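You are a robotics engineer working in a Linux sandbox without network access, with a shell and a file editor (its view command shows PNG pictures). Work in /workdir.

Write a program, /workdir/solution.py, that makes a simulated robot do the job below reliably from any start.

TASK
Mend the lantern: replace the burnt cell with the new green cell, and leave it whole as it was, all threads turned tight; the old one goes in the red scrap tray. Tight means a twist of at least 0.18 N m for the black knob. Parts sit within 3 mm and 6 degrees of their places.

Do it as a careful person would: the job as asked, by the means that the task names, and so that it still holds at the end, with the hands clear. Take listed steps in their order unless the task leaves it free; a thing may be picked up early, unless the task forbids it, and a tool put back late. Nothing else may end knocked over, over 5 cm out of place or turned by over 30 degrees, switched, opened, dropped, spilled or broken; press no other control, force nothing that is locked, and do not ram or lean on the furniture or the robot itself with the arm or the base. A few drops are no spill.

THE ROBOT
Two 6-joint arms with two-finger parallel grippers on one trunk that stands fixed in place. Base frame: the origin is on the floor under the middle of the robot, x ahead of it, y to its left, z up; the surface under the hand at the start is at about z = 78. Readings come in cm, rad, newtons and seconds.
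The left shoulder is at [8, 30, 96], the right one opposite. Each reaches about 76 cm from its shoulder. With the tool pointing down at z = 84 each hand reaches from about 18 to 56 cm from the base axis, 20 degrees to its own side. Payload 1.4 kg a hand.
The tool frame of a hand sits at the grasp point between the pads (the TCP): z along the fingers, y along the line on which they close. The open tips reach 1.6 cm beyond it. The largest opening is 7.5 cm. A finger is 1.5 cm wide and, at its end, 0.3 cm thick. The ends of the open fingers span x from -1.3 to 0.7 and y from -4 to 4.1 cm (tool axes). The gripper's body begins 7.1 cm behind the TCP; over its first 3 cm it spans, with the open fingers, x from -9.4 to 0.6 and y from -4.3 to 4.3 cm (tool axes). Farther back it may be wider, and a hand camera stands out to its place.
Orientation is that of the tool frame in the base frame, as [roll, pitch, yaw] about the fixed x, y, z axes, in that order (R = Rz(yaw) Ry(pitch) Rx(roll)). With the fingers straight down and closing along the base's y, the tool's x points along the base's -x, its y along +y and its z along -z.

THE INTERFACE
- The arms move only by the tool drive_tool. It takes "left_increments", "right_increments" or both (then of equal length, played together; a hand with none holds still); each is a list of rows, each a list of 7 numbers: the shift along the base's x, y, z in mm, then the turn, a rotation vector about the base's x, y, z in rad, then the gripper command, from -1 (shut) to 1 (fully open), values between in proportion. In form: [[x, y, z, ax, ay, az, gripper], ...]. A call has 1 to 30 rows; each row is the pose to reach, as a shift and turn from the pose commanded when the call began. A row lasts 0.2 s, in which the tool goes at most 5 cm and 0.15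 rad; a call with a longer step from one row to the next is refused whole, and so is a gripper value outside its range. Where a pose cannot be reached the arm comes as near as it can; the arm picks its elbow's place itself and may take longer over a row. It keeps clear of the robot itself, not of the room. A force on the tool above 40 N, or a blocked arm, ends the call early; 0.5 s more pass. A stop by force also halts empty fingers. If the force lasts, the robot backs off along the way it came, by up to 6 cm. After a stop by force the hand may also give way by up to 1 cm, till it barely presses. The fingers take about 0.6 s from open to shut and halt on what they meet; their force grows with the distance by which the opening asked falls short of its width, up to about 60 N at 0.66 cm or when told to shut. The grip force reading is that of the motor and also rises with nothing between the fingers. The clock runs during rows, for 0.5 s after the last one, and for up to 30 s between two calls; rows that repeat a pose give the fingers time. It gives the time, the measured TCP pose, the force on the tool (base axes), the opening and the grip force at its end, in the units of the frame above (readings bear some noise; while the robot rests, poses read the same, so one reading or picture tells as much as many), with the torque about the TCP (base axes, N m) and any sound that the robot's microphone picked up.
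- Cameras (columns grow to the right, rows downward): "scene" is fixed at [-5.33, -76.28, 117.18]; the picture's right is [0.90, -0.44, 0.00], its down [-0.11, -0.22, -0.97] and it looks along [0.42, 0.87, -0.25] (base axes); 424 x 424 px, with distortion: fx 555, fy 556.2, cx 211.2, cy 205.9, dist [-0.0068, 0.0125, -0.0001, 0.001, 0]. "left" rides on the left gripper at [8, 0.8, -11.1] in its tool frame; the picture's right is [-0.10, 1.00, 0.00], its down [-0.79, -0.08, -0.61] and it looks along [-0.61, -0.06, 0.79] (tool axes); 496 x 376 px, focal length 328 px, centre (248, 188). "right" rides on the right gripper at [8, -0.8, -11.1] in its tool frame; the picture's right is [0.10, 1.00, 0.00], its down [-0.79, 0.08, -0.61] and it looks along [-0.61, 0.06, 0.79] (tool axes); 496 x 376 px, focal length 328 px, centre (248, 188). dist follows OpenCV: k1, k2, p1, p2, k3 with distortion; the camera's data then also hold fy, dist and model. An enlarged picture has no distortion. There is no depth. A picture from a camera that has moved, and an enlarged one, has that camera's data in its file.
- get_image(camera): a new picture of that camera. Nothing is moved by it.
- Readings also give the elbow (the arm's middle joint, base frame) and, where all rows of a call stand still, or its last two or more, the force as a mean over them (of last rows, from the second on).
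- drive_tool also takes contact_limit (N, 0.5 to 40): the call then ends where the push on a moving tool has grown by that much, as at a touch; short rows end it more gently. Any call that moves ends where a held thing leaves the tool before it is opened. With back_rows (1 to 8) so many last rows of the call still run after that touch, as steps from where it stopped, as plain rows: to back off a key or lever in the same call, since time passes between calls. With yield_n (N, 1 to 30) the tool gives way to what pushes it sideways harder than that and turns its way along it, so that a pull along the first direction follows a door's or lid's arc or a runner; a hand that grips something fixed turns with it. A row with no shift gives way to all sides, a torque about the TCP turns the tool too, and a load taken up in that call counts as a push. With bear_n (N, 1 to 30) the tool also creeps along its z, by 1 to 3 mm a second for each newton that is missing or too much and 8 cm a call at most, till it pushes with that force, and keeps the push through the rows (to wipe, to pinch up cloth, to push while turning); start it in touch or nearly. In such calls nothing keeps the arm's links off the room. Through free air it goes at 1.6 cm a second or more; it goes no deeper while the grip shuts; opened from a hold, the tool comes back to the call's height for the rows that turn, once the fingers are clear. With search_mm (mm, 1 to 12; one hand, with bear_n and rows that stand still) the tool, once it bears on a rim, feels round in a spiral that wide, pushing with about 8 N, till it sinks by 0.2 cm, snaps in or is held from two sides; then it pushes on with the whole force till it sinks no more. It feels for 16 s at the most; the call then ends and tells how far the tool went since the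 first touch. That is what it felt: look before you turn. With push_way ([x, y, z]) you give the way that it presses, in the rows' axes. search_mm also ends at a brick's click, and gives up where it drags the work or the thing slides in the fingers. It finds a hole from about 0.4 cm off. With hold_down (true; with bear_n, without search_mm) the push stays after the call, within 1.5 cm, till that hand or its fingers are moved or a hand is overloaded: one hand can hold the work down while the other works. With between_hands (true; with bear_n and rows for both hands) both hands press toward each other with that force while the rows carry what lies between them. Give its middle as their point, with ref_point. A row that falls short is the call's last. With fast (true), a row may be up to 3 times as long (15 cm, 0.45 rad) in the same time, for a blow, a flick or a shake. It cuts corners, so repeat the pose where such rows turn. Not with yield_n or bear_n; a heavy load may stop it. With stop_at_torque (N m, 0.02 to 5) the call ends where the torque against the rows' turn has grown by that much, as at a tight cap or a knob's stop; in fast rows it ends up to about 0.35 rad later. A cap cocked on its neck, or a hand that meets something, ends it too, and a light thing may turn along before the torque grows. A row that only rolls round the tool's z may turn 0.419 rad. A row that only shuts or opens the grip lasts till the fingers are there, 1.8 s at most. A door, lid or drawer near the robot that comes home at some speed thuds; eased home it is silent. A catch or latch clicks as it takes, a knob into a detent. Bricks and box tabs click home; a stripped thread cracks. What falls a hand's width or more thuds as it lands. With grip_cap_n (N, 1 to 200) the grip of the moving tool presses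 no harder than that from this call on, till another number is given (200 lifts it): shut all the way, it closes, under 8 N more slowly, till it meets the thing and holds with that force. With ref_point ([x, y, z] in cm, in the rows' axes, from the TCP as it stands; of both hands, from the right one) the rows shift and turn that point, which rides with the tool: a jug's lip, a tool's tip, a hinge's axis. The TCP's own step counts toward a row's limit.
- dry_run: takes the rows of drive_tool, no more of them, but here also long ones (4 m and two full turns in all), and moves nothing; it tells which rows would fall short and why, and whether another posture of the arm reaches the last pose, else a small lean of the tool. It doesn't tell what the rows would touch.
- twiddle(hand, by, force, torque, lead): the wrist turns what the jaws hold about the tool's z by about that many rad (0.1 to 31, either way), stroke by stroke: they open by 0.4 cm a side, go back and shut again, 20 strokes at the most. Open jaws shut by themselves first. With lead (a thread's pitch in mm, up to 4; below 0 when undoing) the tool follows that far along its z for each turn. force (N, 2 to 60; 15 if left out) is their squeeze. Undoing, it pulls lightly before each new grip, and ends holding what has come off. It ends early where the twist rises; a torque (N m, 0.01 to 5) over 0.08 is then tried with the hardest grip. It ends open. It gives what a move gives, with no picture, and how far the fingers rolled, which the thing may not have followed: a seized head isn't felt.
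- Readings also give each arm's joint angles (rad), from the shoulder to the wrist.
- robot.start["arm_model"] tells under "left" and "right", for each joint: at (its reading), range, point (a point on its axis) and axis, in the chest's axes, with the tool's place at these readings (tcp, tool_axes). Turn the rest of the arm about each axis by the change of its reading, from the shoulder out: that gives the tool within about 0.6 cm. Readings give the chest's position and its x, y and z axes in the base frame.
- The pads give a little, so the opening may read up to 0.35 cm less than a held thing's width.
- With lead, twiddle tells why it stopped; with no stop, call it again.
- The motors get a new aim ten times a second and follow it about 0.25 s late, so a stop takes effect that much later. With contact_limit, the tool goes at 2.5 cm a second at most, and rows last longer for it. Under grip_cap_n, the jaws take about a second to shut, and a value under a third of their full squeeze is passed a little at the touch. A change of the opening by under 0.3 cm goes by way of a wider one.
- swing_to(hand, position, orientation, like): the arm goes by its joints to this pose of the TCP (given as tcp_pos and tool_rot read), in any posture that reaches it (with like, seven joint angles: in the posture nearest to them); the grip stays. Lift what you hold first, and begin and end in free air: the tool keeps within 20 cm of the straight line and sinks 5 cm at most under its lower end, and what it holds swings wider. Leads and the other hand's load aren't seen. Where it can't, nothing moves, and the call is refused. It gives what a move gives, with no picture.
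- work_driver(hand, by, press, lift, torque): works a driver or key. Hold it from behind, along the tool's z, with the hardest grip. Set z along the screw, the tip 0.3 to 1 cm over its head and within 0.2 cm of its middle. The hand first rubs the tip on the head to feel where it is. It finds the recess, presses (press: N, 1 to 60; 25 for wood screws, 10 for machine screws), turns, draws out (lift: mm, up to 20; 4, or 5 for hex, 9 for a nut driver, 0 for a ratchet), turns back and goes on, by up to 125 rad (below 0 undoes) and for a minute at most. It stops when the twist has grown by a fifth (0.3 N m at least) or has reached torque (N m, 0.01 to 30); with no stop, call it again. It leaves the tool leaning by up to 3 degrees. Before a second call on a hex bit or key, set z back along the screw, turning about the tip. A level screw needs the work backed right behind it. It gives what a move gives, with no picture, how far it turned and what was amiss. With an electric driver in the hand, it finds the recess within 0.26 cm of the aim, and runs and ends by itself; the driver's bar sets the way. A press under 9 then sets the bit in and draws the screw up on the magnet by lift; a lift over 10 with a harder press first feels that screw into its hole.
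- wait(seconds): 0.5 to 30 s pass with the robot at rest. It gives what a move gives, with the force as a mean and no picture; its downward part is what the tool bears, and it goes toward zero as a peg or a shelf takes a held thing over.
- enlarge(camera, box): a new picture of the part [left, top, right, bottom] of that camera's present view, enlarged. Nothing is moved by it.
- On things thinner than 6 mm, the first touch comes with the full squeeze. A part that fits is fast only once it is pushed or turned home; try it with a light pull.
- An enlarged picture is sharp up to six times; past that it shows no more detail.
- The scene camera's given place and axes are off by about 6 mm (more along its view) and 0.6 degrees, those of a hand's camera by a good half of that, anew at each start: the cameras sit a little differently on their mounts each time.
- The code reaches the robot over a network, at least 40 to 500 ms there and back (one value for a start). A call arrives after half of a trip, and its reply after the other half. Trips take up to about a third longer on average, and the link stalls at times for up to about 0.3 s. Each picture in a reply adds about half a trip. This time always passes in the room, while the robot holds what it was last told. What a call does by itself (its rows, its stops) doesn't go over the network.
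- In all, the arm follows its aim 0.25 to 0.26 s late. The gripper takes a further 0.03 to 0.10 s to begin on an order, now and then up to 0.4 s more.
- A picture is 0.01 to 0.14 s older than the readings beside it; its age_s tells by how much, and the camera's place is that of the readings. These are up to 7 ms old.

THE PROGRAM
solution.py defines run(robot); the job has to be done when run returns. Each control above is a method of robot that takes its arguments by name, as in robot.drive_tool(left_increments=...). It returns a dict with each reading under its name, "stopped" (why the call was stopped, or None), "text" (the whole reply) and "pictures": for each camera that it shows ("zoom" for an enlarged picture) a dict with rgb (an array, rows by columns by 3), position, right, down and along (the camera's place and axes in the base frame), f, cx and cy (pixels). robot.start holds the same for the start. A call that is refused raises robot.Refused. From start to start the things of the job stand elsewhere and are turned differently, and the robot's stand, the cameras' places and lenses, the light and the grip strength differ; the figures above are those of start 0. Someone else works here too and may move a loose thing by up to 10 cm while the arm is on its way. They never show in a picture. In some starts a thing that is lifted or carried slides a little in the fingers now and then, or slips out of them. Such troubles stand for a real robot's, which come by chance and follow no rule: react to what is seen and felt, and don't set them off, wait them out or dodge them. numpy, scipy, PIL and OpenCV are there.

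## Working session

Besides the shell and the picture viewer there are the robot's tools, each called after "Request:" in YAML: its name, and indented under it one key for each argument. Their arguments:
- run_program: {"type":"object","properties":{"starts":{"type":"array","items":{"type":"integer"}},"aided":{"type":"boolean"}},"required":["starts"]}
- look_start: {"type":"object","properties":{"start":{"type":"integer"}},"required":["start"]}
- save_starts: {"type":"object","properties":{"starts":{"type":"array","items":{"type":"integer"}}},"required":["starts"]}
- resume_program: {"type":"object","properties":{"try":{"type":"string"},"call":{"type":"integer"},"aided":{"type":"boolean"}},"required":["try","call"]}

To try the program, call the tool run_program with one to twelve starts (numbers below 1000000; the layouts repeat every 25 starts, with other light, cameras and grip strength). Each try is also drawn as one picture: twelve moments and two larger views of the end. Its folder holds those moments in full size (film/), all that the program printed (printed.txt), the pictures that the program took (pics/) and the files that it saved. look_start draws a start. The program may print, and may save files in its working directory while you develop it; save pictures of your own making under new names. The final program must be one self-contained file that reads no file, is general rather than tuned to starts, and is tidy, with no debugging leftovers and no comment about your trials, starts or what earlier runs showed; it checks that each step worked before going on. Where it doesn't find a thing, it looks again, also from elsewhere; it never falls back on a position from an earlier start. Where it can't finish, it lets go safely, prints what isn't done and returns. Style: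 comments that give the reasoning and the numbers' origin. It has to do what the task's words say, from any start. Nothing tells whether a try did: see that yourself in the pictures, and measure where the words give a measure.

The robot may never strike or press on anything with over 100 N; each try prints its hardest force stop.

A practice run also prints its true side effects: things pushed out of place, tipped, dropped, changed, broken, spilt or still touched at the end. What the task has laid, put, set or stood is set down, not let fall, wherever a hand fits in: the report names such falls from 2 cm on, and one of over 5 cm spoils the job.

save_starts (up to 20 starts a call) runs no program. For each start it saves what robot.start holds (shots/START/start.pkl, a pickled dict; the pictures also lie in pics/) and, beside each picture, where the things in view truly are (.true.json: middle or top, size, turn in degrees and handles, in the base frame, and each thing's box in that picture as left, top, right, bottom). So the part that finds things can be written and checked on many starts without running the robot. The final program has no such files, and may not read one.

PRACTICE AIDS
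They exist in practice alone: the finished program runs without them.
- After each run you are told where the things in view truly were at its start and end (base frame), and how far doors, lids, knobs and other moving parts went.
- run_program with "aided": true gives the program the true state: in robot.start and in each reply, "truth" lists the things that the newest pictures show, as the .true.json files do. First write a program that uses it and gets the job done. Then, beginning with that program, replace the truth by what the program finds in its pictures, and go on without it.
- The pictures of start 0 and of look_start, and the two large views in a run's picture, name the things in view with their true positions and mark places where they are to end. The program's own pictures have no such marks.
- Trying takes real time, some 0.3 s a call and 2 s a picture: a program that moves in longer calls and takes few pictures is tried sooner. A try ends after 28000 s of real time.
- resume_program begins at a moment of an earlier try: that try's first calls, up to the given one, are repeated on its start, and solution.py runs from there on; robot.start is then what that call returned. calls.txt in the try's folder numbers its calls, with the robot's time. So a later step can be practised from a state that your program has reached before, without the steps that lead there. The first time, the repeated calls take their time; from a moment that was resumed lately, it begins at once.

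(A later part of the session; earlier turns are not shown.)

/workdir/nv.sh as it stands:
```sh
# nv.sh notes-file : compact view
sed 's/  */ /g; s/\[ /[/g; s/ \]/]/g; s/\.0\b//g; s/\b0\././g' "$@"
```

```bash
cd /workdir && cat src/arm.py | head -c 20000
```

```text
from parts import *

# ------------------------------------------------------------------------------------------------
# The arm. Its readings come from the motors and put the tool some degrees off, so the true pose is
# reckoned from the joints and from a set of errors that is learnt by looking at the lantern.
# Its joints stick, so each is aimed past its goal by as much as it has been found to trail.
# ------------------------------------------------------------------------------------------------

REAL_JOINTS = [0, 1, 3, 4, 5, 6]  # the third of the seven that are listed never moves
# The errors: joint offsets (rad); flex of the big and the wrist joints (rad per N m); height (cm)
# and tilt of the stand; the camera's mount (cm, rad); and, learnt with them, the lantern's x and y.
OFFSET, FLEX, STAND, MOUNT, SPOT = slice(0, 6), slice(6, 8), slice(8, 11), slice(11, 17), slice(17, 19)
# Means and spreads as measured on this type of arm. The first joint's offset only turns the whole
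# scene, so it is held at nothing.
ERROR_MEAN = np.r_[np.zeros(6), 0.05 * DEG, 1.4 * DEG, 0.5, 0.3 * DEG, 1.2 * DEG, np.zeros(8)]
ERROR_SPREAD = np.r_[np.array([0.01, 1.5, 1.5, 5, 3, 4, 0.1, 0.6]) * DEG,
                     1.5, DEG, DEG, 0.25, 0.25, 0.35, [0.4 * DEG] * 3, 50, 50]
# The learnt flex also stands in for whatever else changes with posture, so it isn't trusted under a load.
LOAD_FLEX = np.repeat([0.055, 0.75], 3) * DEG  # measured by pressing on a fixed point
PLAY = np.array([0.22, 0.05, 0.05, 0.1, 0.12, 0.12]) * DEG  # half the backlash, measured by reversing
STIFFNESS = np.array([80, 80, 80, 10, 10, 10.0])  # N m per rad by which a motor is short of its aim
FRICTION = np.array([8, 18, 18, 14, 14, 14]) * 1e-3  # rad by which a moving motor trails its aim
# Corners of a finger's outline as the camera sees it (tool axes, y from the pad), and the lowest
# corner of the fingertips when the tool leans back.
FINGER = np.array([[0.3, 1.1, -1.8], [0.63, 0.18, 1.6], [0.38, 0, 1.6], [-0.82, -0.02, 1.38], [-3.7, 0.08, -2.2]])
TIP = np.array([0.5, 0, 1.6])
# Balls (x, y, z, radius) that fill the gripper's body, its camera and the wrist, and one finger.
HAND_BALLS = np.array([(x, y, -9.6, 3) for x in (-2, -6.6) for y in (-3.5, 0, 3.5)]
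                      + [(8.6, 0.8, -12, 3), (3.5, 0, -12, 2.5), (-4.4, 0, -13, 4), (-6, 0, -17, 5), (-4.4, 0, -24, 5)])
FINGER_BALLS = np.array([(-0.2, 0.3, 1, 0.7), (-1, 0.7, -1, 1.3), (-1.8, 1.2, -3.5, 2), (-3, 1.5, -6, 2.5)])


class Trouble(Exception):
    """A step didn't go as planned."""


class Chain:
    """The kinematics of an arm, as its motors know them."""

    def __init__(self, model, chest):
        self.zero, self.range = (np.array(model[k])[REAL_JOINTS] for k in ("at", "range"))
        self.points = chest(np.array(model["point"])[REAL_JOINTS])
        self.axes = np.array([unit(chest.R @ a) for a in np.array(model["axis"])[REAL_JOINTS]])
        u, _, v = np.linalg.svd(np.array(model["tool_axes"]).T)
        self.tool = chest @ Pose(model["tcp"], u @ v)

    def forward(self, q):
        """Tool pose, Jacobian, and a point on each joint's axis."""
        R, t, points, axes = np.eye(3), np.zeros(3), np.zeros((6, 3)), np.zeros((6, 3))
        for j in range(6):
            points[j], axes[j] = R @ self.points[j] + t, R @ self.axes[j]
            R = R @ rot(self.axes[j] * (q[j] - self.zero[j]))
            t = points[j] - R @ self.points[j]
        tool = Pose(t, R) @ self.tool
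        return tool, np.vstack([np.cross(axes, tool.p - points).T, axes.T]), points

    def commanded(self, q):
        """The pose that aims the motors at these angles, kept a degree inside their ranges."""
        return self.forward(np.clip(q, *(self.range + [DEG, -DEG]).T))[0]

    def inverse(self, goal, q):
        """Joint angles near q for a pose, and by how much (about cm) they miss it."""
        weight = np.array([1, 1, 1, 20, 20, 20.0])
        for _ in range(30):
            tool, J, _ = self.forward(q)
            miss = np.r_[goal.p - tool.p, rotvec(goal.R @ tool.R.T)] * weight
            if np.linalg.norm(miss) < 1e-3:
                break
            J = J * weight[:, None]
            step = np.linalg.solve(J.T @ J + 0.05 * np.eye(6), J.T @ miss)
            q = np.clip(q + step * min(1, 0.4 / np.abs(step).max()), *self.range.T)
        return q, np.linalg.norm(miss)

    def loads(self, q, press):
        """Joint torques (N m) from the links' weight, and those it takes to press down with the tool."""
        tool, J, p = self.forward(q)
        centres = np.array([p[0], (p[1] + p[2]) / 2, (p[2] + p[3]) / 2, (p[3] + p[4]) / 2, p[5], tool([-3.5, 0, -9])])
        kg = np.array([0, 1.4, 1.0, 0.45, 0.4, 0.6])  # estimates; the learnt flex makes up for their scale
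        moments = np.array([kg[j:] @ (centres[j:] - p[j]) for j in range(6)]) / 100
        return (np.cross(moments, -9.81 * UP) * J[3:].T).sum(1), -J[2] * press / 100


class Hand:
    def __init__(self, robot, side, start):
        self.robot, self.side = robot, side
        self.chain = Chain(start["arm_model"][side], Pose(start["chest position"], np.array(start["chest axes"]).T))
        self.shoulder = self.chain.points[0]
        self.q = self.posture = np.array(start[side + "_joint angles"])[REAL_JOINTS]
        self.errors, self.cov = ERROR_MEAN.copy(), np.diag(ERROR_SPREAD ** 2)
        self.drag = np.array([-FRICTION, FRICTION])  # when moving down and up
        self.slack, self.press, self.jaws, self.astray = np.zeros(6), 0.0, 1.0, False
        self.take(start)
        self.command = self.read
        self.wide = View(start["pictures"][side])
        self.bracket = self.read.inv() @ self.wide.read

    def take(self, reply):
        side = self.side
        self.reply, self.gap, self.twist = reply, reply[side + "_finger_gap"], reply[side + "_ft_torque"][2]
        self.read = Pose(reply[side + "_tcp_pos"], Rotation.from_euler("xyz", reply[side + "_tool_rot"]).as_matrix())
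        # The joints are worked out from the read pose, so that a command made from them has no bias.
        q = self.chain.inverse(self.read, np.array(reply[side + "_joint angles"])[REAL_JOINTS])[0]
        self.slack = np.clip(self.slack + self.q - q, -PLAY, PLAY)
        self.q = q

    # Where the tool truly is

    def stand(self, errors):
        dz, *tilt = errors[STAND]
        return Pose(UP * dz).turned(rot([*tilt, 0]), self.shoulder + UP * dz)

    def bend(self, q, press, errors):
        weight, pressing = self.chain.loads(q, press)
        return errors[OFFSET] + np.repeat(errors[FLEX], 3) * weight - LOAD_FLEX * pressing

    def tool_at(self, q, press, errors):
        return self.stand(errors) @ self.chain.forward(q + self.bend(q, press, errors))[0]

    def tool(self, errors=None):
        return self.tool_at(self.q + self.slack, self.press, self.errors if errors is None else errors)

    def motors(self, goal, q, press=0.0):
        """Motor angles for a true pose, and how far (rad) they keep from the limits; below 0 it's out of reach."""
        for _ in range(2):
            bend = self.bend(q, press, self.errors)
            links, miss = self.chain.inverse(self.stand(self.errors).inv() @ goal, q + bend)
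            q = links - bend
        # The wrist's pitch is kept from its last 8 degrees, where the gripper nears the forearm.
        low, high = self.chain.range.T
        trunk = (np.linalg.norm((goal.p - self.shoulder)[:2]) - 15) / 20  # nearer than 15 cm, the arm meets it
        return q, min(np.min([q - low, high - [0, 0, 0, 0.14, 0, 0] - q]), trunk) - 10 * miss

    def reaches(self, *goals, spare=0.03):
        return all(self.motors(goal, self.posture)[1] > spare for goal in goals)

    def balls(self, gap):
        fingers = FINGER_BALLS + [0, gap / 2, 0, 0]
        return np.vstack([HAND_BALLS, fingers, fingers * [1, -1, 1, 1]])

    def aimed(self, point, yaw, lean, what=TIP):
        """Tool pose that puts a point of the tool there; yaw counts from the way that leads from the shoulder."""
        R = turn(heading(point - self.shoulder) + yaw) @ rot([0, -lean * DEG, 0]) @ np.diag([-1.0, 1, -1])
        return Pose(point - R @ what, R)

    # Moving

    def send(self, commands, **options):
        """Plays motor-side poses as rows."""
        rows, last = [], self.command
        for goal in commands:
            steps = max(np.linalg.norm(goal.p - last.p) / 5, np.linalg.norm(rotvec(goal.R @ last.R.T)) / 0.15)
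            n = int(steps / (2.9 if options.get("fast") else 0.97)) + 1
            rows += [last.toward(goal, (k + 1) / n) for k in range(n)]
            last = goal
        for first in range(0, len(rows), 30):
            part, origin = rows[first:first + 30], self.command
            increments = [[*map(float, (r.p - origin.p) * 10), *map(float, rotvec(r.R @ origin.R.T)), self.jaws]
                          for r in part]
            self.take(self.robot.drive_tool(**{self.side + "_increments": increments}, **options))
            self.command = part[-1]
            if self.reply["stopped"] or "out of reach" in self.reply["text"]:
                self.command, self.astray = self.read, True
                raise Trouble(f"the arm was stopped: {self.reply['stopped'] or 'out of reach'}")

    def follow(self, goals, press=0.0, rest=2, **options):
        """Takes the true tool through these poses, pressing down with so many N, or bearing a load below 0."""
        before = self.q
        q, way, commands = self.q + self.slack, np.zeros(6), []
        for goal in goals:
            wanted, spare = self.motors(goal, q, press)
            if spare < -3:
                raise Trouble(f"the {self.side} arm cannot reach {goal.p.round(1)}")
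            # A joint is neither started nor reversed for less than the 1.5 mrad that a slip takes it;
            # one that is to stay is aimed at the middle of its dead band.
            moves = (np.abs(wanted - q) > 0.0015) | ((wanted - q) * way > 0)
            way, q = np.where(moves, np.sign(wanted - q), way), np.where(moves, wanted, q)
            aim = np.where(way == 0, before + self.drag.mean(0), q + way * PLAY + np.where(way > 0, *self.drag[::-1]))
            commands.append(self.chain.commanded(aim + self.chain.loads(q, press)[1] / STIFFNESS))
        free, self.press = not (press or self.press), press
        self.send(commands + commands[-1:] * rest, **options)
        if free and not self.astray:
            for j in np.flatnonzero((self.q - before) * way > 0.003):
                k = int(way[j] > 0)
                self.drag[k, j] += 0.6 * np.clip(aim[j] - self.q[j] - self.drag[k, j], -0.006, 0.006)
            self.drag = np.clip(self.drag, [-1.7 * FRICTION, 0.3 * FRICTION], [-0.3 * FRICTION, 1.7 * FRICTION])

    def go(self, *goals, step=3.0, **options):
        """Straight from pose to pose, at so many cm a row, and slower at the end."""
        rows = line([self.tool(), *goals], step)
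        if len(rows) > 2:
            rows[-1:] = [rows[-2].toward(rows[-1], share) for share in (0.6, 0.9, 1)]
        self.follow(rows, **options)

    def settle(self, goal, within=0.12, tries=2):
        """Goes to a pose, and again if stick and slip left the tool more than so many cm off."""
        for _ in range(tries):
            here = self.tool()
            if np.linalg.norm((here.p - goal.p) * [1, 1, 0.5]) < within and angle(here.axis, goal.axis) < 1:
                break
            self.go(goal, step=1.5)

    def relax(self):
        """Stops pushing, and stays where it is."""
        self.press = 0.0
        self.send([self.chain.commanded(self.q + self.drag.mean(0))])

    def find_command(self):
        """A stop leaves the commanded pose unknown by the joints' dead band. To and fro in free air tells it."""
        misses = []
        for way, drag in zip((-1, 1), self.drag):
            aim = self.q + 0.04 * way + drag
            self.send([self.chain.commanded(aim)] * 4)
            misses.append(aim - drag - self.q)
        self.command, self.astray = self.chain.forward(aim - np.mean(misses, 0))[0], False

    def open(self, gap):
        self.jaws = float(np.clip(gap / 3.75 - 1, -1, 1))
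        self.send([self.command])

    def shut(self, force):
        self.jaws = -1.0
        self.send([self.command], grip_cap_n=force)

    # Looking and learning

    @staticmethod
    def mounted(errors):
        return Pose(errors[MOUNT][:3], rot(errors[MOUNT][3:]))

    @property
    def eye(self):
        """The camera's pose in the tool's frame."""
        return self.bracket @ self.mounted(self.errors)

    def camera(self, view, errors):
        # An enlarged picture has axes of its own, but the mount's error is the same.
        return self.tool(errors) @ self.bracket @ self.mounted(errors) @ (self.read @ self.bracket).inv() @ view.read

    def look(self, point=None, radius=None):
        """A picture, or an enlarged one of so many cm round a point."""
        tool, wide = self.tool(), self.wide
        if point is None:
            picture = self.robot.get_image(camera=self.side)["pictures"][self.side]
        else:
            camera, size = tool @ self.eye, np.array([wide.w, wide.h])
            box = size * np.clip(2 * radius * wide.f[0] / np.linalg.norm(point - camera.p) / wide.h, 1 / 6, 1)
            corner = np.clip(wide.project(point, camera) - box / 2, 0, size - box)
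            box = np.r_[corner, corner + box].astype(int).tolist()
            picture = self.robot.enlarge(camera=self.side, box=box)["pictures"]["zoom"]
        view = View(picture)
        view.pose = self.camera(view, self.errors)
        # The fingers and the gripper's front, drawn 1.5 mm too large, are masked out.
        finger = np.array([(0.8, -0.15, 1.8), (-1, -0.15, 1.6), (0.8, 0.4, 1.8), (0.9, -0.2, -6), (0.9, 3.2, -6),
                           (-9, -0.2, -6)]) + [0, self.gap / 2, 0]
        for shape in (finger, finger * [1, -1, 1], list(product((0.9, -9.4), (-7, 7), [-6]))):
            cv2.fillConvexPoly(view.covered, cv2.convexHull(view.project(tool(shape)).round().astype(np.int32)), 1)
        return view

    def learn(self, miss):
        """Iterated Kalman update; miss(errors) is a residual in units of its own spread."""
        x, prior = self.errors.copy(), self.errors
        for _ in range(2):
            r = miss(x)
            J = np.array([miss(x + e * 1e-4) - r for e in np.eye(len(x))]).T / 1e-4
            gain = self.cov @ J.T @ np.linalg.inv(J @ self.cov @ J.T + np.eye(len(r)))
            x = prior - gain @ (r + J @ (prior - x))
        self.errors, self.cov = x, self.cov - gain @ J @ self.cov

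    def learn_mount(self, view):
        """Finds how the camera sits from where the open fingers show. Tells whether they were found."""
        points, ways = [], []
        for side in (-1, 1):
            corners = (FINGER + [0, self.gap / 2, 0]) * [1, side, 1]
            for a, b, n in zip(corners, corners[1:], (12, 3, 6, 12)):
                points.append(np.linspace(a, b, n + 2)[1:-1])
                ways.append(np.tile(unit(a - b) * side, (n, 1)))
        points, ways = np.vstack(points), np.vstack(ways)

        def pixels(mount, shift=0.0):
            return view.project(points + shift, self.bracket @ Pose(mount[:3], rot(mount[3:])))

        mount = self.errors[MOUNT].copy()
        for reach in (16, 12, 8, 5, 3, 2):
            uv = pixels(mount)
            normals = (pixels(mount, ways * 0.01) - uv)[:, ::-1] * [1, -1]
            normals /= np.linalg.norm(normals, axis=1)[:, None]
            offsets, strength = view.edges(uv, normals, np.full(len(uv), "dark"), reach)
            J = np.array([((pixels(mount + e * 1e-4) - uv) * normals).sum(1) / 1e-4 for e in np.eye(6)]).T
            change = robust(J, offsets, strength, 2 * ERROR_SPREAD[MOUNT], mount, reach)
            mount += change
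        good = (np.abs(offsets - J @ change) < 0.7) & (strength > 0.08)
        found = min(side.mean() for side in np.split(good, 2)) > 0.55
        if found:
            self.learn(lambda x: ((pixels(x[MOUNT]) - uv) * normals).sum(1)[good] - offsets[good])
        return found

    def learn_upright(self, view, pose, height):
        """Learns from the lantern, seen with this pose, which really stands upright on the board."""
        seen = view.pose.inv() @ pose

        def miss(errors):  # a fit is good to 1 mm at the height where most is seen, and to 0.3 degrees
            found = self.camera(view, errors) @ seen
            return np.r_[(found(UP * height) - at(errors[SPOT], BOARD_Z + height)) / 0.1, found.axis[:2] / (0.3 * DEG)]

        self.learn(miss)
        view.pose = self.camera(view, self.errors)
        return view.pose @ seen

    def doubt_spot(self, spread):
        """The lantern may have moved by so many cm."""
        self.cov[SPOT, SPOT] += np.eye(2) * spread ** 2
```

```bash
cd /workdir && for k in 320 323 303; do echo == $k; grep -n -E "%%|##|^=|STEP|SM" runs/027_start$k/notes.txt | cut -c1-170 | head -60; done; cat ov.sh st.sh
```

```text
== 320
1:STEP 0 get_ready call 0 t 0.0 real 0
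4:STEP 1 survey call 3 t 6.2 real 10
29:STEP 2 locate_cell call 19 t 35.0 real 79
39:STEP 3 bring_near call 23 t 41.5 real 94
84:STEP 4 take off the knob call 54 t 98.1 real 234
242:STEP 5 take off the hat call 183 t 379.7 real 1024
258: %% INJECT drop hat near 3.1 flagged
261: ## TROUBLE injected: the held thing left the tool
311:STEP 6 take off the light tower call 227 t 452.9 real 1147
347:STEP 7 scrap call 249 t 490.5 real 1242
358: %% INJECT move lantern [43.94 29.07 78.93] [36.65 33.04 78.93]
362: ## TROUBLE the lantern isn't where it was
369: ## TROUBLE the lantern isn't where it was
444: %% INJECT drop burnt cell near 3.5 flagged
447: ## TROUBLE injected: the held thing left the tool
502:STEP 8 load call 349 t 664.8 real 1530
504: %% INJECT move new cell [56.3  -6.99 79.21] [52.63 -0.56 79.21]
509: ## TROUBLE the new cell isn't where it was
601:STEP 9 turn the lantern back call 408 t 767.6 real 1723
630:STEP 10 put on the light tower call 428 t 803.7 real 1778
632: %% INJECT move light tower [42.86 16.11 78.86] [43.96  9.51 78.86]
637: ## TROUBLE the light tower isn't where it was
663: %% INJECT drop light tower board 3.7 unflagged
667: ## TROUBLE the light tower has left the fingers
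726:STEP 11 cover call 486 t 894.8 real 1952
809:STEP 12 screw call 547 t 999.0 real 2066
824: %% INJECT drop knob board 3.3 flagged
827: ## TROUBLE injected: the held thing left the tool
1011:STEP 13 restore call 717 t 1342.2 real 2732
1039:STEP 14 withdraw call 736 t 1376.8 real 2781
== 323
1:STEP 0 get_ready call 0 t 0.0 real 0
4:STEP 1 survey call 3 t 6.4 real 10
32:STEP 2 locate_cell call 21 t 38.6 real 81
42:STEP 3 bring_near call 25 t 44.7 real 96
87:STEP 4 take off the knob call 56 t 99.8 real 225
226:STEP 5 take off the hat call 181 t 375.2 real 943
264:STEP 6 take off the light tower call 204 t 414.0 real 1015
300:STEP 7 scrap call 226 t 451.7 real 1097
361: %% INJECT drop burnt cell near 1.7 flagged
364: ## TROUBLE injected: the held thing left the tool
419:STEP 8 load call 309 t 599.2 real 1323
421: %% INJECT move new cell [52.46  8.5  78.47] [59.94  7.25 78.47]
426: ## TROUBLE the new cell isn't where it was
498: ## TROUBLE the new cell doesn't sit in its place
552: ## TROUBLE the new cell cannot be found
693: ## TROUBLE something is in the way of the load
732: ## TROUBLE something is in the way of the load
768: ## TROUBLE something is in the way of the load
807: ## TROUBLE something is in the way of the load
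808: ## TROUBLE something is in the way of the load
831: ## TROUBLE the new cell isn't where it was
== 303
1:STEP 0 get_ready call 0 t 0.0 real 0
4:STEP 1 survey call 3 t 6.4 real 10
33:STEP 2 locate_cell call 21 t 39.5 real 82
43:STEP 3 bring_near call 25 t 45.1 real 94
44:STEP 4 take off the knob call 25 t 45.1 real 94
175:STEP 5 take off the hat call 142 t 316.8 real 852
191: %% INJECT drop hat near 2.6 unflagged
195: ## TROUBLE the hat has left the fingers
242:STEP 6 take off the light tower call 183 t 386.8 real 980
258: %% INJECT drop light tower near 2.1 unflagged
262: ## TROUBLE the light tower has left the fingers
309:STEP 7 scrap call 224 t 454.7 real 1104
367: %% INJECT move tray [ 2.12 -6.38  0.  ]
387:STEP 8 load call 278 t 551.6 real 1255
389: %% INJECT move new cell [40.86 12.56 78.59] [39.74  6.39 78.59]
394: ## TROUBLE the new cell isn't where it was
557: ## TROUBLE the new cell doesn't go in
698: ## TROUBLE nothing bears the load where it should
743:STEP 9 turn the lantern back call 488 t 852.1 real 1861
774:STEP 10 put on the light tower call 510 t 893.9 real 1900
820:STEP 11 cover call 536 t 936.6 real 1958
856: %% INJECT move hat [39.99 46.04 78.87] [35.88 48.15 78.87]
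861: ## TROUBLE the hat isn't where it was
914: ## TROUBLE the hat isn't where it was
1007:STEP 12 screw call 680 t 1242.0 real 2296
1010: %% INJECT move knob [32.96  8.14 78.98] [28.8  10.52 78.98]
1015: ## TROUBLE the knob isn't where it was
1194:STEP 13 restore call 846 t 1599.3 real 2967
1222:STEP 14 withdraw call 865 t 1632.0 real 3016
# overview of a run
grep -v 'None ..stops so far' $1/notes.txt | grep -E 'STEP|TROUBLE|END|!!|^  > (line_up|shift|find|recover|park)|^  < (see_|knob_c)' | sed 's/ rise .*//; s/ call / c/; s/^STEP \([0-9]*\).* c\([0-9]*\) t \([0-9]*\).*/\n[\1] c\2 t\3/' | cut -c1-${2:-90} | sh nv.sh | tr '\n' ';' | sed 's/;;/\n/g; s/; /;/g'; echo
# st.sh run k : notes of one step
awk -v k="$2" '/^STEP/{on=($2==k)} on' runs/$1/notes.txt | grep -v 'None ..stops so far'
```

```bash
cd /workdir && sed -n 502,545p runs/027_start320/notes.txt | grep -v "^      mv" | cut -c1-210; echo; sed -n 419,500p runs/027_start323/notes.txt | grep -v "^      mv" | cut -c1-210
```

```text
STEP 8 load call 349 t 664.8 real 1530
  > fetch new cell 30
 %% INJECT move new cell [56.3  -6.99 79.21] [52.63 -0.56 79.21]
  < way_in (0, 30) new cell [52.63 -0.56 79.21] [30, 36, 42, 48, 54] rise 2240
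  > take new cell 0 30
    fit 352 new cell sp 1.0 share 0.27 foot [52.62 -3.19  1.34] tilt [-0.1 -0.1] moved [-0.02 -2.64  0.92]
 ## TROUBLE the new cell isn't where it was
  > free_hand
  > take_stock 0
    fit 357 lantern sp 1.0 share 0.91 foot [43.42 29.42  0.06] tilt [-0.2  0. ] moved [0.18 0.01 0.06]
   = rel  head -104 || gc 55.5 -7.4 82 y13 | gc 43.9 28.8 82.5 y175 | T 41.9 15.9 82.1 y-104 | G 41.9 15.9 83.7 y-104 | H 47 41.5 79.9 y-68 | K 52.1 16.6 79.6 y-93 | bc 47.9 -19.8 82.4 y132 | B 42.5 29 86.2 y17
  < see_button False  rise 2240
  > find_part new cell
  > find new cell 1.0 -33.2
    fit 361 new cell sp 0.8 share 0.34 foot [ 51.22 -22.05  -0.03] tilt [-0.1 -0. ] moved [-0.14 -0.08 -0.03]
    fit 361 new cell sp 0.8 share 0.50 foot [ 46.31 -16.78   0.04] tilt [0.3 0.1] moved [-0.13 -0.2   0.04]
    fit 361 new cell sp 0.8 share 0.83 foot [ 49.75 -20.36  -0.13] tilt [-0.1 -0.1] moved [-0.14  0.13 -0.13]
    fit 361 new cell sp 0.8 share 0.69 foot [ 48.14 -18.76   0.19] tilt [ 0.1 -0. ] moved [ 0.22 -0.23  0.19]
    fit 363 new cell sp 1.0 share 0.96 foot [ 49.94 -20.13  -0.12] tilt [-0.1  0. ] moved [0.19 0.24 0.01]
  > fetch new cell 30
  < way_in (0, 48) new cell [ 49.94 -20.13  78.68] [30, 36, 42, 48, 54] rise 2240
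  > take new cell 0 48
    fit 366 new cell sp 1.0 share 0.93 foot [ 49.78 -20.71  -0.01] tilt [0.1 0.1] moved [-0.16 -0.57  0.11]
   = rel  head -104 || gc 55.5 -7.4 82 y13 | T 41.9 15.9 82.1 y-104 | G 41.9 15.9 83.7 y-104 | H 47 41.5 79.9 y-68 | K 52.1 16.6 79.6 y-93 | bc 47.9 -19.8 82.4 y132 | tray 47.5 -18.5 80.5 y-90
    fit 368 new cell sp 0.3 share 0.91 foot [ 49.8  -20.65  -0.04] tilt [0. 0.] moved [ 0.02  0.06 -0.04]
   = rel  head -104 || gc 55.5 -7.4 82 y13 | T 41.9 15.9 82.1 y-104 | G 41.9 15.9 83.7 y-104 | H 47 41.5 79.9 y-68 | K 52.1 16.6 79.6 y-93 | bc 47.9 -19.8 82.4 y132 | tray 47.5 -18.5 80.5 y-90
    shut 20 1.73 16.1
  > lift
    fit 373 new cell sp 0.2 share 0.26 foot [ 47.61 -18.13   3.38] tilt [ 1.4 -0.4] moved [-0.   -0.07  0.15]
    fit 373 new cell sp 0.7 share 0.64 foot [ 46.83 -17.23   4.06] tilt [ 4.9 -4.2] moved [-0.59  0.62  0.81]
   = held [ 3.91 -0.09  3.84] pitch 5.2 || gc 55.5 -7.4 82 y13 | T 41.9 15.9 82.1 y-104 | G 41.9 15.9 83.7 y-104 | H 47 41.5 79.9 y-68 | K 52.1 16.6 79.6 y-93 | bc 45.9 -17.2 85.8 y132 t2 | tray 47.5 -18.5 80.5
  > park
  > set_down [47.   7.  78.8] board

STEP 8 load call 309 t 599.2 real 1323
  > fetch new cell 30
 %% INJECT move new cell [52.46  8.5  78.47] [59.94  7.25 78.47]
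  < way_in (0, 30) new cell [59.94  7.25 78.47] [30, 36, 42, 48, 54] rise 2276
  > take new cell 0 30
    fit 312 new cell sp 1.0 share 0.25 foot [60.79  9.37 -0.38] tilt [-0.  0.] moved [ 0.85  2.12 -0.05]
 ## TROUBLE the new cell isn't where it was
  > free_hand
  > take_stock 0
    fit 317 lantern sp 1.0 share 0.94 foot [40.78 22.32  0.05] tilt [-0.3  0. ] moved [ 0.15 -0.08  0.05]
   = rel  head -103 || gc 53 8.2 82 y-29 | gc 43.4 21.8 82.5 y165 | T 44.9 34.6 82.1 y-63 | G 44.9 34.6 83.7 y-63 | H 41.9 11.1 79.9 y-100 | K 52.2 28.7 79.6 y-56 | bc 50.8 -9.4 82.4 y139 | B 42 22.1 86.2 y165
  < see_button False  rise 2276
  > find_part new cell
  > find new cell 1.0 -22.9
    fit 319 new cell sp 0.8 share 0.81 foot [51.85  8.46 -0.15] tilt [-0.2  0.2] moved [-0.02  0.06 -0.15]
    fit 319 new cell sp 0.8 share 0.71 foot [49.49  9.72 -0.01] tilt [-0.1 -0.2] moved [ 0.08 -0.17 -0.01]
    fit 319 new cell sp 0.8 share 0.31 foot [64.04 -3.48  0.34] tilt [-0.1 -0.2] moved [ 0.43 -0.14  0.34]
    fit 319 new cell sp 0.8 share 0.34 foot [62.96  8.8  -0.05] tilt [-0.  -0.2] moved [-0.17 -0.11 -0.05]
    fit 321 new cell sp 1.0 share 0.84 foot [52.11  8.39 -0.2 ] tilt [ 0.4 -0. ] moved [ 0.3  -0.08 -0.05]
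  > fetch new cell 30
  < way_in (0, 30) new cell [52.11  8.39 78.6 ] [30, 36, 42, 48, 54] rise 2276
  > take new cell 0 30
    fit 324 new cell sp 1.0 share 0.95 foot [52.    8.27 -0.04] tilt [ 0.2 -0.1] moved [-0.1  -0.13  0.16]
   = rel  head -103 || gc 53 8.2 82 y-29 | T 44.9 34.6 82.1 y-63 | G 44.9 34.6 83.7 y-63 | H 41.9 11.1 79.9 y-100 | K 52.2 28.7 79.6 y-56 | bc 50.8 -9.4 82.4 y139 | B 42 22.1 86.2 y165 | tray 50.4 -9 80.5 y-166
    fit 326 new cell sp 0.3 share 0.88 foot [51.95  8.35 -0.08] tilt [ 0.3 -0.1] moved [-0.03  0.07 -0.04]
   = rel  head -103 || gc 53 8.2 82 y-29 | T 44.9 34.6 82.1 y-63 | G 44.9 34.6 83.7 y-63 | H 41.9 11.1 79.9 y-100 | K 52.2 28.7 79.6 y-56 | bc 50.8 -9.4 82.4 y139 | B 42 22.1 86.2 y165 | tray 50.4 -9 80.5 y-166
    shut 20 1.73 16.2
  > lift
    fit 331 new cell sp 0.2 share 0.95 foot [49.11  9.65  3.97] tilt [ 1.3 -0.1] moved [ 0.09 -0.06  0.25]
    fit 331 new cell sp 0.7 share 0.95 foot [49.11  9.65  3.97] tilt [ 1.4 -0.2] moved [ 0.1  -0.07  0.24]
   = held [ 2.47 -0.05  5.99] pitch 0.8 || gc 50.1 9.5 85.9 y-29 t1 | T 44.9 34.6 82.1 y-63 | G 44.9 34.6 83.7 y-63 | H 41.9 11.1 79.9 y-100 | K 52.2 28.7 79.6 y-56 | bc 50.8 -9.4 82.4 y139 | B 42 22.1 86.2 y16
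  > insert new cell -2.9
  > line_up new cell -2.9 0
    fit 333 new cell sp 0.2 share 0.70 foot [33.28 24.34  6.08] tilt [ 0.9 -0.1] moved [-0.04  0.02 -0.03]
    fit 333 new cell sp 0.7 share 0.75 foot [33.28 24.35  6.08] tilt [ 0.9 -0.2] moved [-0.04  0.02 -0.03]
   = held [ 2.53 -0.06  5.98] pitch 1.0 || gc 34.6 24.3 88.1 y-19 t1 | T 44.9 34.6 82.1 y-63 | G 44.9 34.6 83.7 y-63 | H 41.9 11.1 79.9 y-100 | K 52.2 28.7 79.6 y-56 | bc 50.8 -9.4 82.4 y139 | B 42 22.1 86.2 y1
    fit 334 lantern sp 1.0 share 0.87 foot [40.61 22.34  0.04] tilt [-0.  0.] moved [-0.14  0.02  0.04]
   = rel [-0.27 -7.59  6.04] head -103 || gc 34.6 24.3 88.1 y-19 t1 | T 44.9 34.6 82.1 y-63 | G 44.9 34.6 83.7 y-63 | H 41.9 11.1 79.9 y-100 | K 52.2 28.7 79.6 y-56 | bc 50.8 -9.4 82.4 y139 | B 42 22.1 86.2 y16
    fit 336 lantern sp 0.25 share 0.85 foot [40.62 22.37  0.09] tilt [-0.  0.] moved [0.01 0.03 0.09]
   = rel [-0.07 -4.88  5.64] head -103 || gc 37.2 23.4 87.8 y-19 t1 | T 44.9 34.6 82.1 y-63 | G 44.9 34.6 83.7 y-63 | H 41.9 11.1 79.9 y-100 | K 52.2 28.7 79.6 y-56 | bc 50.8 -9.4 82.4 y139 | B 42 22.1 86.2 y16
    fit 338 lantern sp 0.1 share 0.84 foot [40.62 22.36  0.1 ] tilt [ 0. -0.] moved [-0.   -0.01  0.1 ]
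   = rel [-0.12 -1.47  5.65] head -103 || gc 40.4 22.7 87.8 y-19 t1 | T 44.9 34.6 82.1 y-63 | G 44.9 34.6 83.7 y-63 | H 41.9 11.1 79.9 y-100 | K 52.2 28.7 79.6 y-56 | bc 50.8 -9.4 82.4 y139 | B 42 22.1 86.2 y16
    fit 344 lantern sp 0.3 share 0.88 foot [40.64 22.37  0.19] tilt [ 0. -0.] moved [0.02 0.02 0.19]
   = rel [-0.04 -1.38  3.64] head -103 || gc 40.5 22.6 85.8 y-19 t1 | T 44.9 34.6 82.1 y-63 | G 44.9 34.6 83.7 y-63 | H 41.9 11.1 79.9 y-100 | K 52.2 28.7 79.6 y-56 | bc 50.8 -9.4 82.4 y139 | B 42 22.2 86.2 y16
  > lower 
  > let_go lantern
    fit 350 lantern sp 0.6 share 0.90 foot [39.94 22.77  0.17] tilt [-0.1  0.1] moved [-0.71  0.4   0.17]
   = rel  head -103 || gc 39.8 22.6 82.5 y-2 | gc 42.7 22.7 82.5 y176 | T 44.9 34.6 82.1 y-63 | G 44.9 34.6 83.7 y-63 | H 41.9 11.1 79.9 y-100 | K 52.2 28.7 79.6 y-56 | bc 50.8 -9.4 82.4 y139 | B 41.2 22.6 86.2
    fit 350 new cell sp 0.07 share 0.20 foot [38.54 23.13  0.7 ] tilt [-0.1 -0. ] moved [-0.01 -0.03  0.08]
  < seat_miss None new cell rise 2276
    fit 352 lantern sp 1.0 share 0.92 foot [40.01 22.82  0.09] tilt [-0.4 -0.1] moved [0.02 0.03 0.09]
   = rel  head -103 || gc 39.8 22.6 82.5 y-2 | gc 42.7 22.7 82.5 y176 | T 44.9 34.6 82.1 y-63 | G 44.9 34.6 83.7 y-63 | H 41.9 11.1 79.9 y-100 | K 52.2 28.7 79.6 y-56 | B 41.2 22.6 86.2 y-179
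  < see_button False  rise 2276
    fit 353 lantern sp 0.6 share 0.91 foot [39.99 22.81  0.06] tilt [-0.1 -0. ] moved [0.   0.   0.06]
   = rel  head -103 || gc 39.8 22.6 82.5 y-2 | gc 42.7 22.7 82.5 y176 | T 44.9 34.6 82.1 y-63 | G 44.9 34.6 83.7 y-63 | H 41.9 11.1 79.9 y-100 | K 52.2 28.7 79.6 y-56 | B 41.2 22.6 86.2 y-179
    fit 353 new cell sp 0.07 share 0.07 foot [38.59 23.17  0.56] tilt [-0.1 -0.2] moved [ 0.   -0.03  0.05]
  < seat_miss None new cell rise 2276
 ## TROUBLE the new cell doesn't sit in its place
  > free_hand
```

```bash
cd /workdir && sed -n 387,470p runs/027_start303/notes.txt | grep -v "^      mv" | cut -c1-210; cat showfit.py; cat t31.py; cat t18.py
```

```text
STEP 8 load call 278 t 551.6 real 1255
  > fetch new cell 30
 %% INJECT move new cell [40.86 12.56 78.59] [39.74  6.39 78.59]
  < way_in (0, 30) new cell [39.74  6.39 78.59] [30, 36, 42, 48, 54] rise 2279
  > take new cell 0 30
    fit 281 new cell sp 1.0 share 0.24 foot [37.71  5.59 -0.55] tilt [-0. -0.] moved [-2.03 -0.8  -0.34]
 ## TROUBLE the new cell isn't where it was
  > free_hand
  > take_stock 0
    fit 286 lantern sp 1.0 share 0.88 foot [37.78 19.55  0.04] tilt [-0.4  0.1] moved [ 0.02 -0.01  0.04]
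   = rel  head -109 || gc 41.2 13.2 82 y-117 | gc 39.9 19.6 82.5 y162 | T 41.3 32.2 82.1 y-64 | G 28.9 23.2 80.9 y-135 t180 | H 40.2 46 79.9 y-41 | K 33.6 8.9 79.6 y-85 | bc 36.8 -4.6 82.4 y133 | B 38.5 20 86.2
  < see_button False  rise 2279
  > find_part new cell
  > find new cell 1.0 -35.0
    fit 288 new cell sp 0.8 share 0.70 foot [40.49 12.71 -0.13] tilt [0. 0.] moved [-0.08 -0.1  -0.13]
    fit 288 new cell sp 0.8 share 0.69 foot [40.15 12.91  0.35] tilt [-0.3  0.2] moved [ 1.51 -0.88  0.35]
    fit 288 new cell sp 0.8 share 0.75 foot [36.73 -6.65 -0.18] tilt [0.6 0.4] moved [-0.39  0.15 -0.18]
    fit 288 new cell sp 0.8 share 0.89 foot [35.57 -4.62  0.7 ] tilt [0.2 0.3] moved [ 0.88 -1.74  0.7 ]
    fit 290 new cell sp 1.0 share 0.89 foot [40.66 12.61 -0.16] tilt [0.7 0. ] moved [ 0.2  -0.1  -0.03]
  > fetch new cell 30
  < way_in (60, 30) new cell [40.66 12.61 78.64] [30, 36, 42, 48, 54] rise 2279
  > take new cell 60 30
    fit 293 new cell sp 1.0 share 0.87 foot [40.61 12.78 -0.03] tilt [0.2 0.1] moved [-0.04  0.18  0.13]
   = rel  head -109 || gc 41.2 13.2 82 y-117 | gc 39.9 19.6 82.5 y162 | T 41.3 32.2 82.1 y-64 | G 28.9 23.2 80.9 y-135 t180 | H 40.2 46 79.9 y-41 | K 33.6 8.9 79.6 y-85 | bc 36.8 -4.6 82.4 y133 | B 38.5 20 86.2
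    fit 295 new cell sp 0.3 share 0.90 foot [40.57 12.77  0.  ] tilt [0.3 0.1] moved [-0.03 -0.01  0.03]
   = rel  head -109 || gc 41.2 13.2 82 y-117 | gc 39.9 19.6 82.5 y162 | T 41.3 32.2 82.1 y-64 | G 28.9 23.2 80.9 y-135 t180 | H 40.2 46 79.9 y-41 | K 33.6 8.9 79.6 y-85 | bc 36.8 -4.6 82.4 y133 | B 38.5 20 86.2
    shut 20 1.74 16.1
  > lift
    fit 300 new cell sp 0.2 share 0.93 foot [37.69 11.26  3.84] tilt [1.2 0.4] moved [0.03 0.   0.04]
    fit 300 new cell sp 0.7 share 0.97 foot [37.71 11.28  3.82] tilt [1.4 0.5] moved [0.06 0.02 0.01]
   = held [ 2.74 -0.04  6.08] pitch 1.0 || gc 38.3 11.7 85.8 y-117 | gc 39.9 19.6 82.5 y162 | T 41.3 32.2 82.1 y-64 | G 28.9 23.2 80.9 y-135 t180 | H 40.2 46 79.9 y-41 | K 33.6 8.9 79.6 y-85 | B 38.5 20 86.2 y1
  > insert new cell -2.6
  > line_up new cell -2.6 0
    fit 302 new cell sp 0.2 share 0.84 foot [30.42 22.32  5.98] tilt [ 1.  -0.7] moved [-0.05 -0.03 -0.18]
    fit 302 new cell sp 0.7 share 0.77 foot [30.43 22.31  5.96] tilt [ 1.2 -0.7] moved [-0.03 -0.04 -0.2 ]
   = held [ 2.86 -0.07  6.22] pitch 1.0 || gc 31.1 22.8 88.1 y-173 | gc 39.9 19.6 82.5 y162 | T 41.3 32.2 82.1 y-64 | G 28.9 23.2 80.9 y-135 t180 | H 40.2 46 79.9 y-41 | K 33.6 8.9 79.6 y-85 | B 38.5 20 86.2 y1
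    fit 303 lantern sp 1.0 share 0.86 foot [37.65 19.53  0.02] tilt [-0.   0.1] moved [-0.1  -0.01  0.02]
   = rel [-0.31 -7.74  5.97] head -109 || gc 31.1 22.8 88.1 y-173 | T 41.3 32.2 82.1 y-64 | G 28.9 23.2 80.9 y-135 t180 | H 40.2 46 79.9 y-41 | K 33.6 8.9 79.6 y-85 | bc 36.8 -4.6 82.4 y133 | B 38.5 20 86.2 y16
    fit 305 lantern sp 0.25 share 0.89 foot [37.68 19.66  0.06] tilt [0.  0.1] moved [0.03 0.13 0.06]
   = rel [ 0.03 -4.76  5.82] head -109 || gc 33.8 21.6 88 y-173 | T 41.3 32.2 82.1 y-64 | G 28.9 23.2 80.9 y-135 t180 | H 40.2 46 79.9 y-41 | K 33.6 8.9 79.6 y-85 | bc 36.8 -4.6 82.4 y133 | B 38.5 20 86.2 y162
    fit 307 lantern sp 0.1 share 0.87 foot [37.69 19.63  0.13] tilt [0. 0.] moved [ 0.01 -0.04  0.13]
   = rel [-0.19 -1.68  5.52] head -109 || gc 36.8 20.8 87.8 y-173 t1 | T 41.3 32.2 82.1 y-64 | G 28.9 23.2 80.9 y-135 t180 | H 40.2 46 79.9 y-41 | K 33.6 8.9 79.6 y-85 | B 38.5 20 86.2 y162 | tray 36.6 -4.4 80.
    fit 313 lantern sp 0.3 share 0.84 foot [37.76 19.58  0.04] tilt [0. 0.] moved [ 0.07 -0.06  0.04]
   = rel [-0.1  -0.71  4.93] head -109 || gc 37.2 20.6 87.2 y-173 t5 | T 41.3 32.2 82.1 y-64 | G 29 23.2 80.9 y-135 t180 | H 40.2 46 79.9 y-41 | K 33.6 8.9 79.6 y-85 | B 38.5 20 86.2 y162 | tray 36.6 -4.4 80.5 
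  > lift
    fit 317 new cell sp 0.2 share 0.60 foot [33.13 21.34  6.08] tilt [-1.2  1.3] moved [-0.27  0.1  -0.34]
    fit 317 new cell sp 0.7 share 0.64 foot [32.6  21.61  6.56] tilt [ 3.2 -0.9] moved [-0.55  0.23  0.14]
   = held [ 3.31 -0.12  6.33] pitch 1.5 || gc 33.5 22 88.5 y-172 t5 | T 41.3 32.2 82.1 y-64 | G 29 23.2 80.9 y-135 t180 | H 40.2 46 79.9 y-41 | K 33.6 8.9 79.6 y-85 | B 38.6 20 86.2 y162 | tray 36.6 -4.4 80.5 y
  > line_up new cell -2.6 0.2
    fit 319 new cell sp 0.2 share 0.68 foot [30.99 22.19  6.35] tilt [-0.2  0.2] moved [-0.1   0.01 -0.1 ]
    fit 319 new cell sp 0.7 share 0.68 foot [30.8  22.29  6.4 ] tilt [-1.1  0.4] moved [-0.35  0.11 -0.05]
   = held [ 3.46 -0.16  6.36] pitch 1.8 || gc 31.4 22.7 88.8 y-172 t6 | T 41.3 32.2 82.1 y-64 | G 29 23.2 80.9 y-135 t180 | H 40.2 46 79.9 y-41 | K 33.6 8.9 79.6 y-85 | B 38.6 20 86.2 y162 | tray 36.6 -4.4 80.5
    fit 320 lantern sp 1.0 share 0.90 foot [37.78 19.57  0.11] tilt [-0.   0.1] moved [0.01 0.   0.11]
   = rel [-0.3  -7.26  6.24] head -109 || gc 31.4 22.8 88.8 y-172 t6 | T 41.3 32.2 82.1 y-64 | G 29 23.2 80.9 y-135 t180 | H 40.2 46 79.9 y-41 | K 33.6 8.9 79.6 y-85 | bc 36.8 -4.6 82.4 y133 | B 38.6 20 86.2 y1
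    fit 322 lantern sp 0.25 share 0.87 foot [37.7  19.65  0.12] tilt [0. 0.] moved [-0.08  0.07  0.12]
   = rel [-0.21 -4.33  5.95] head -109 || gc 34.3 21.7 88.7 y-173 t6 | T 41.3 32.2 82.1 y-64 | G 29 23.2 80.9 y-135 t180 | H 40.2 46 79.9 y-41 | K 33.6 8.9 79.6 y-85 | bc 36.8 -4.6 82.4 y133 | B 38.6 20 86.2 y1
    fit 324 lantern sp 0.1 share 0.81 foot [37.72 19.61  0.08] tilt [0.1 0.1] moved [ 0.03 -0.03  0.08]
   = rel [-0.06 -1.32  5.8 ] head -109 || gc 37.1 20.6 88.5 y-172 t6 | T 41.3 32.2 82.1 y-64 | G 29 23.2 80.9 y-135 t180 | H 40.2 46 79.9 y-41 | K 33.6 8.9 79.6 y-85 | B 38.6 20 86.2 y162 | tray 36.6 -4.4 80.5 
"""python3 showfit.py scale cols run:call ... : draws last fit at these calls"""
from util import *
from vision import *
import cv2
def fits(run):
    return [e for e in logs(run) if e['kind']=='fit']
def things(e,key='found'):
    return [Thing(e['name'],[Cone(*c) for c in e['cones']],Pose(*e[key]))]+[Thing(n,[Cone(*c) for c in cs],Pose(*p)) for n,cs,p in e['others']]
if __name__=='__main__':
    sc,cols=float(sys.argv[1]),int(sys.argv[2]);ims=[]
    for a in sys.argv[3:]:
        run,n=a.split(':');run='runs/'+run;n=int(n)
        L=looks(run);v=view(L[n]);F=[e for e in fits(run) if e['n']==n]
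        if F: v.pose=Pose(*F[-1]['view'])
        im=draw(v,things(F[-1]) if F else [],sc)
        cv2.putText(im,a,(5,15),0,.5,(255,255,0));ims.append(im)
    h,w=max(i.shape[0] for i in ims),max(i.shape[1] for i in ims)
    W=np.zeros((h*-(-len(ims)//cols),w*cols,3),np.uint8)
    for k,im in enumerate(ims): W[k//cols*h:k//cols*h+im.shape[0],k%cols*w:k%cols*w+im.shape[1]]=im
    Image.fromarray(W).save('m.png')
import sys,json,glob;sys.path.insert(0,'src')
from job import *
from PIL import Image
def pic(f):
    d=json.load(open(f[:-4]+'.json'));d['rgb']=np.array(Image.open(f).convert('RGB'));return View(d)
P='runs/026_start206/pics/'
hat=Thing('hat',HAT)
for f in sorted(glob.glob(P+'*_left.png')):
    n=int(f.split('/')[-1][:3])
    if not 150<n<376: continue
    v=pic(f)
    for foot in v.search(hat,spots(.8),.58):
        p,s=v.fit(hat.placed(Pose(foot)),[],(.8,.8,1,4,4))
        if s>.9 and p.p[1]>33 and p.p[2]<82: print(n,p.p.round(1),round(s,2),'green %.2f'%np.median(v.value("green", p(np.outer(np.linspace(0.1, 0.9, 9), UP * hat.height)))),hat.cones[0].look)
from util import *
from job import *
def job_at(run,k):
    cp=pickle.load(open(f'runs/{run}/cp_{k}.pkl','rb'));st=cp['start'];st['pictures']['left']['rgb']=np.zeros((376,496,3),np.uint8)
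    class R: start=st
    j=Job(R);P={p.name:p for p in j.parts}
    for o,d in[(j.hand,cp['hand']),(j,cp['job'])]+list(zip(j.parts,cp['parts'])):
        for a,v in d.items(): a=='home' or setattr(o,a,(v[1],Pose(*v[2:])) if v[0]=='A' else Pose(*v[1:]) if v[0]=='P' else P[v[1]] if v[0]=='N' else v[1])
    return j
if __name__=='__main__':
  for s in (25,31,37,42,36):
    j=job_at(f'017_start{s}',3);h=j.hand
    print(s,h.shoulder,j.body.p,apart(j.body.p,h.shoulder).round(1),np.degrees(h.chain.range[[3,5]]).round(0).tolist(),np.degrees(h.errors[:11]).round(1))
    for lean in(10,15):
      for side in(-1,1):
        q=h.posture
        for yaw in range(0,125,5):
            q,sp=h.motors(j.pinch(j.body(UP*15.5),side*yaw,lean),q)
            if sp<.1: print('   ',lean,side*yaw,round(sp,2),np.degrees(q).round(0),end='');break
      print()
```

```bash
cd /workdir && sed -n 466,490p runs/027_start323/notes.txt | sed 's/||.*//' | cut -c1-170; echo ...; sed -n 425,448p runs/027_start303/notes.txt | sed 's/| T .*| B/| B/; s/| tray.*//' | cut -c1-170; python3 showfit.py 1 3 027_start323:338 027_start323:344 027_start323:350 027_start303:302 027_start303:307 027_start303:313
```

```text
    fit 334 lantern sp 1.0 share 0.87 foot [40.61 22.34  0.04] tilt [-0.  0.] moved [-0.14  0.02  0.04]
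   = rel [-0.27 -7.59  6.04] head -103 
      mv 335 t 647.4 tip [35.48 23.65 10.55] err [-0.32 -0.08 -0.39] [0.4 0.8 0. ] P 0 F [-3.  2. -2.] Tz -0.03 gap 1.73
    fit 336 lantern sp 0.25 share 0.85 foot [40.62 22.37  0.09] tilt [-0.  0.] moved [0.01 0.03 0.09]
   = rel [-0.07 -4.88  5.64] head -103 
      mv 337 t 650.4 tip [38.75 22.93 10.56] err [-0.    0.05 -0.14] [ 0.1  0.1 -0. ] P 0 F [-5.  2. -2.] Tz -0.07 gap 1.73
    fit 338 lantern sp 0.1 share 0.84 foot [40.62 22.36  0.1 ] tilt [ 0. -0.] moved [-0.   -0.01  0.1 ]
   = rel [-0.12 -1.47  5.65] head -103 
      mv 339 t 652.3 tip [38.79 22.9  11.05] err [0.03 0.05 0.33] [-0.1 -0.4  0.2] P 0 F [ 0.  0. -3.] Tz -0.01 gap 1.73
      mv 340 t 653.7 tip [38.58 22.95 10.64] err [-0.18  0.04 -0.07] [0.  0.  0.2] P 0 F [0. 0. 1.] Tz 0.05 gap 1.73
      mv 341 t 655.0 tip [38.53 22.96 10.41] err [-0.21  0.04 -0.3 ] [0.1 0.4 0.2] P 0 F [-5.  0. -3.] Tz 0.01 gap 1.73
      mv 342 t 656.2 tip [38.63 22.94 10.26] err [-0.11  0.04 -0.04] [0.1 0.4 0.2] P 0 F [1. 0. 2.] Tz 0.03 gap 1.73
      mv 343 t 659.0 tip [38.83 22.86  8.63] err [0.1  0.02 0.02] [-0.1  0.1  0.1] P 0.5 F [ 0. -0.  2.] Tz 0.04 gap 1.73
    fit 344 lantern sp 0.3 share 0.88 foot [40.64 22.37  0.19] tilt [ 0. -0.] moved [0.02 0.02 0.19]
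   = rel [-0.04 -1.38  3.64] head -103 
      mv 345 t 662.0 tip [38.88 22.84  6.04] err [ 0.13 -0.   -0.21] [-0.1  0.1  0.1] P 0.5 F [-1. -1.  1.] Tz 0.05 gap 1.73
  > lower 
      mv 346 t 664.9 tip [39.06 22.8   5.27] err [0.3  0.01 0.42] [-0.2 -0.4  0.1] P 0.5 F [-1. -1.  9.] Tz 0.0 gap 1.73
  > let_go lantern
      mv 349 t 669.6 tip [34.74 23.98  9.59] err [ 0.13 -0.02  0.14] [-0.2 -0.6 -0. ] P 0 F [ 4. -1.  1.] Tz 0.1 gap 4.35
    fit 350 lantern sp 0.6 share 0.90 foot [39.94 22.77  0.17] tilt [-0.1  0.1] moved [-0.71  0.4   0.17]
   = rel  head -103 
    fit 350 new cell sp 0.07 share 0.20 foot [38.54 23.13  0.7 ] tilt [-0.1 -0. ] moved [-0.01 -0.03  0.08]
  < seat_miss None new cell rise 2276
      mv 351 t 673.2 tip [28.36 21.29 13.84] err [-0.1   0.21 -0.09] [-0.1  0.2 -0.1] P 0 F [-3.  2. -2.] Tz -0.03 gap 4.35
...
    fit 300 new cell sp 0.2 share 0.93 foot [37.69 11.26  3.84] tilt [1.2 0.4] moved [0.03 0.   0.04]
    fit 300 new cell sp 0.7 share 0.97 foot [37.71 11.28  3.82] tilt [1.4 0.5] moved [0.06 0.02 0.01]
   = held [ 2.74 -0.04  6.08] pitch 1.0 || gc 38.3 11.7 85.8 y-117 | gc 39.9 19.6 82.5 y162 | B 38.5 20 86.2 y162 
  > insert new cell -2.6
  > line_up new cell -2.6 0
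      mv 301 t 593.5 tip [30.2  22.44 11.16] err [-0.21  0.03 -0.15] [0.3 1.1 0.2] P 0 F [-0. -1.  1.] Tz 0.06 gap 1.74
    fit 302 new cell sp 0.2 share 0.84 foot [30.42 22.32  5.98] tilt [ 1.  -0.7] moved [-0.05 -0.03 -0.18]
    fit 302 new cell sp 0.7 share 0.77 foot [30.43 22.31  5.96] tilt [ 1.2 -0.7] moved [-0.03 -0.04 -0.2 ]
   = held [ 2.86 -0.07  6.22] pitch 1.0 || gc 31.1 22.8 88.1 y-173 | gc 39.9 19.6 82.5 y162 | B 38.5 20 86.2 y162 
    fit 303 lantern sp 1.0 share 0.86 foot [37.65 19.53  0.02] tilt [-0.   0.1] moved [-0.1  -0.01  0.02]
   = rel [-0.31 -7.74  5.97] head -109 || gc 31.1 22.8 88.1 y-173 | B 38.5 20 86.2 y162 
      mv 304 t 596.9 tip [32.94 21.33 11.06] err [-0.21 -0.05 -0.23] [ 0.2  1.  -0.1] P 0 F [-3.  2. -1.] Tz 0.02 gap 1.74
    fit 305 lantern sp 0.25 share 0.89 foot [37.68 19.66  0.06] tilt [0.  0.1] moved [0.03 0.13 0.06]
   = rel [ 0.03 -4.76  5.82] head -109 || gc 33.8 21.6 88 y-173 | B 38.5 20 86.2 y162
      mv 306 t 600.0 tip [35.89 20.5  10.83] err [-0.14  0.08 -0.2 ] [0.4 0.5 0.1] P 0 F [-4.  2. -1.] Tz -0.08 gap 1.74
    fit 307 lantern sp 0.1 share 0.87 foot [37.69 19.63  0.13] tilt [0. 0.] moved [ 0.01 -0.04  0.13]
   = rel [-0.19 -1.68  5.52] head -109 || gc 36.8 20.8 87.8 y-173 t1 | B 38.5 20 86.2 y162 
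      mv 308 t 602.0 tip [36.01 20.22 11.07] err [ 0.02 -0.1  -0.03] [-0.2  0.   0.1] P 0 F [-1.  0. -4.] Tz 0.0 gap 1.74
      mv 309 t 603.9 tip [35.9  20.39 11.01] err [-0.13  0.01 -0.09] [0.1 0.3 0.1] P 0 F [-0. -0. -0.] Tz -0.02 gap 1.74
      mv 310 t 605.3 tip [35.9  20.39 11.01] err [-0.13  0.01 -0.09] [0.1 0.3 0.1] P 0 F [-0.  1. -1.] Tz 0.0 gap 1.74
      mv 311 t 606.5 tip [36.   20.34 10.69] err [-0.02  0.01 -0.01] [-0.   0.2  0. ] P 0 F [-1.  0.  2.] Tz 0.0 gap 1.74
      mv 312 t 609.3 tip [36.66 20.14 10.14] err [0.61 0.04 1.12] [-0.6 -1.7  0. ] P 0.5 F [-2.  1. 11.] Tz -0.01 gap 1.74
    fit 313 lantern sp 0.3 share 0.84 foot [37.76 19.58  0.04] tilt [0. 0.] moved [ 0.07 -0.06  0.04]
   = rel [-0.1  -0.71  4.93] head -109 || gc 37.2 20.6 87.2 y-173 t5 | B 38.5 20 86.2 y162 
```

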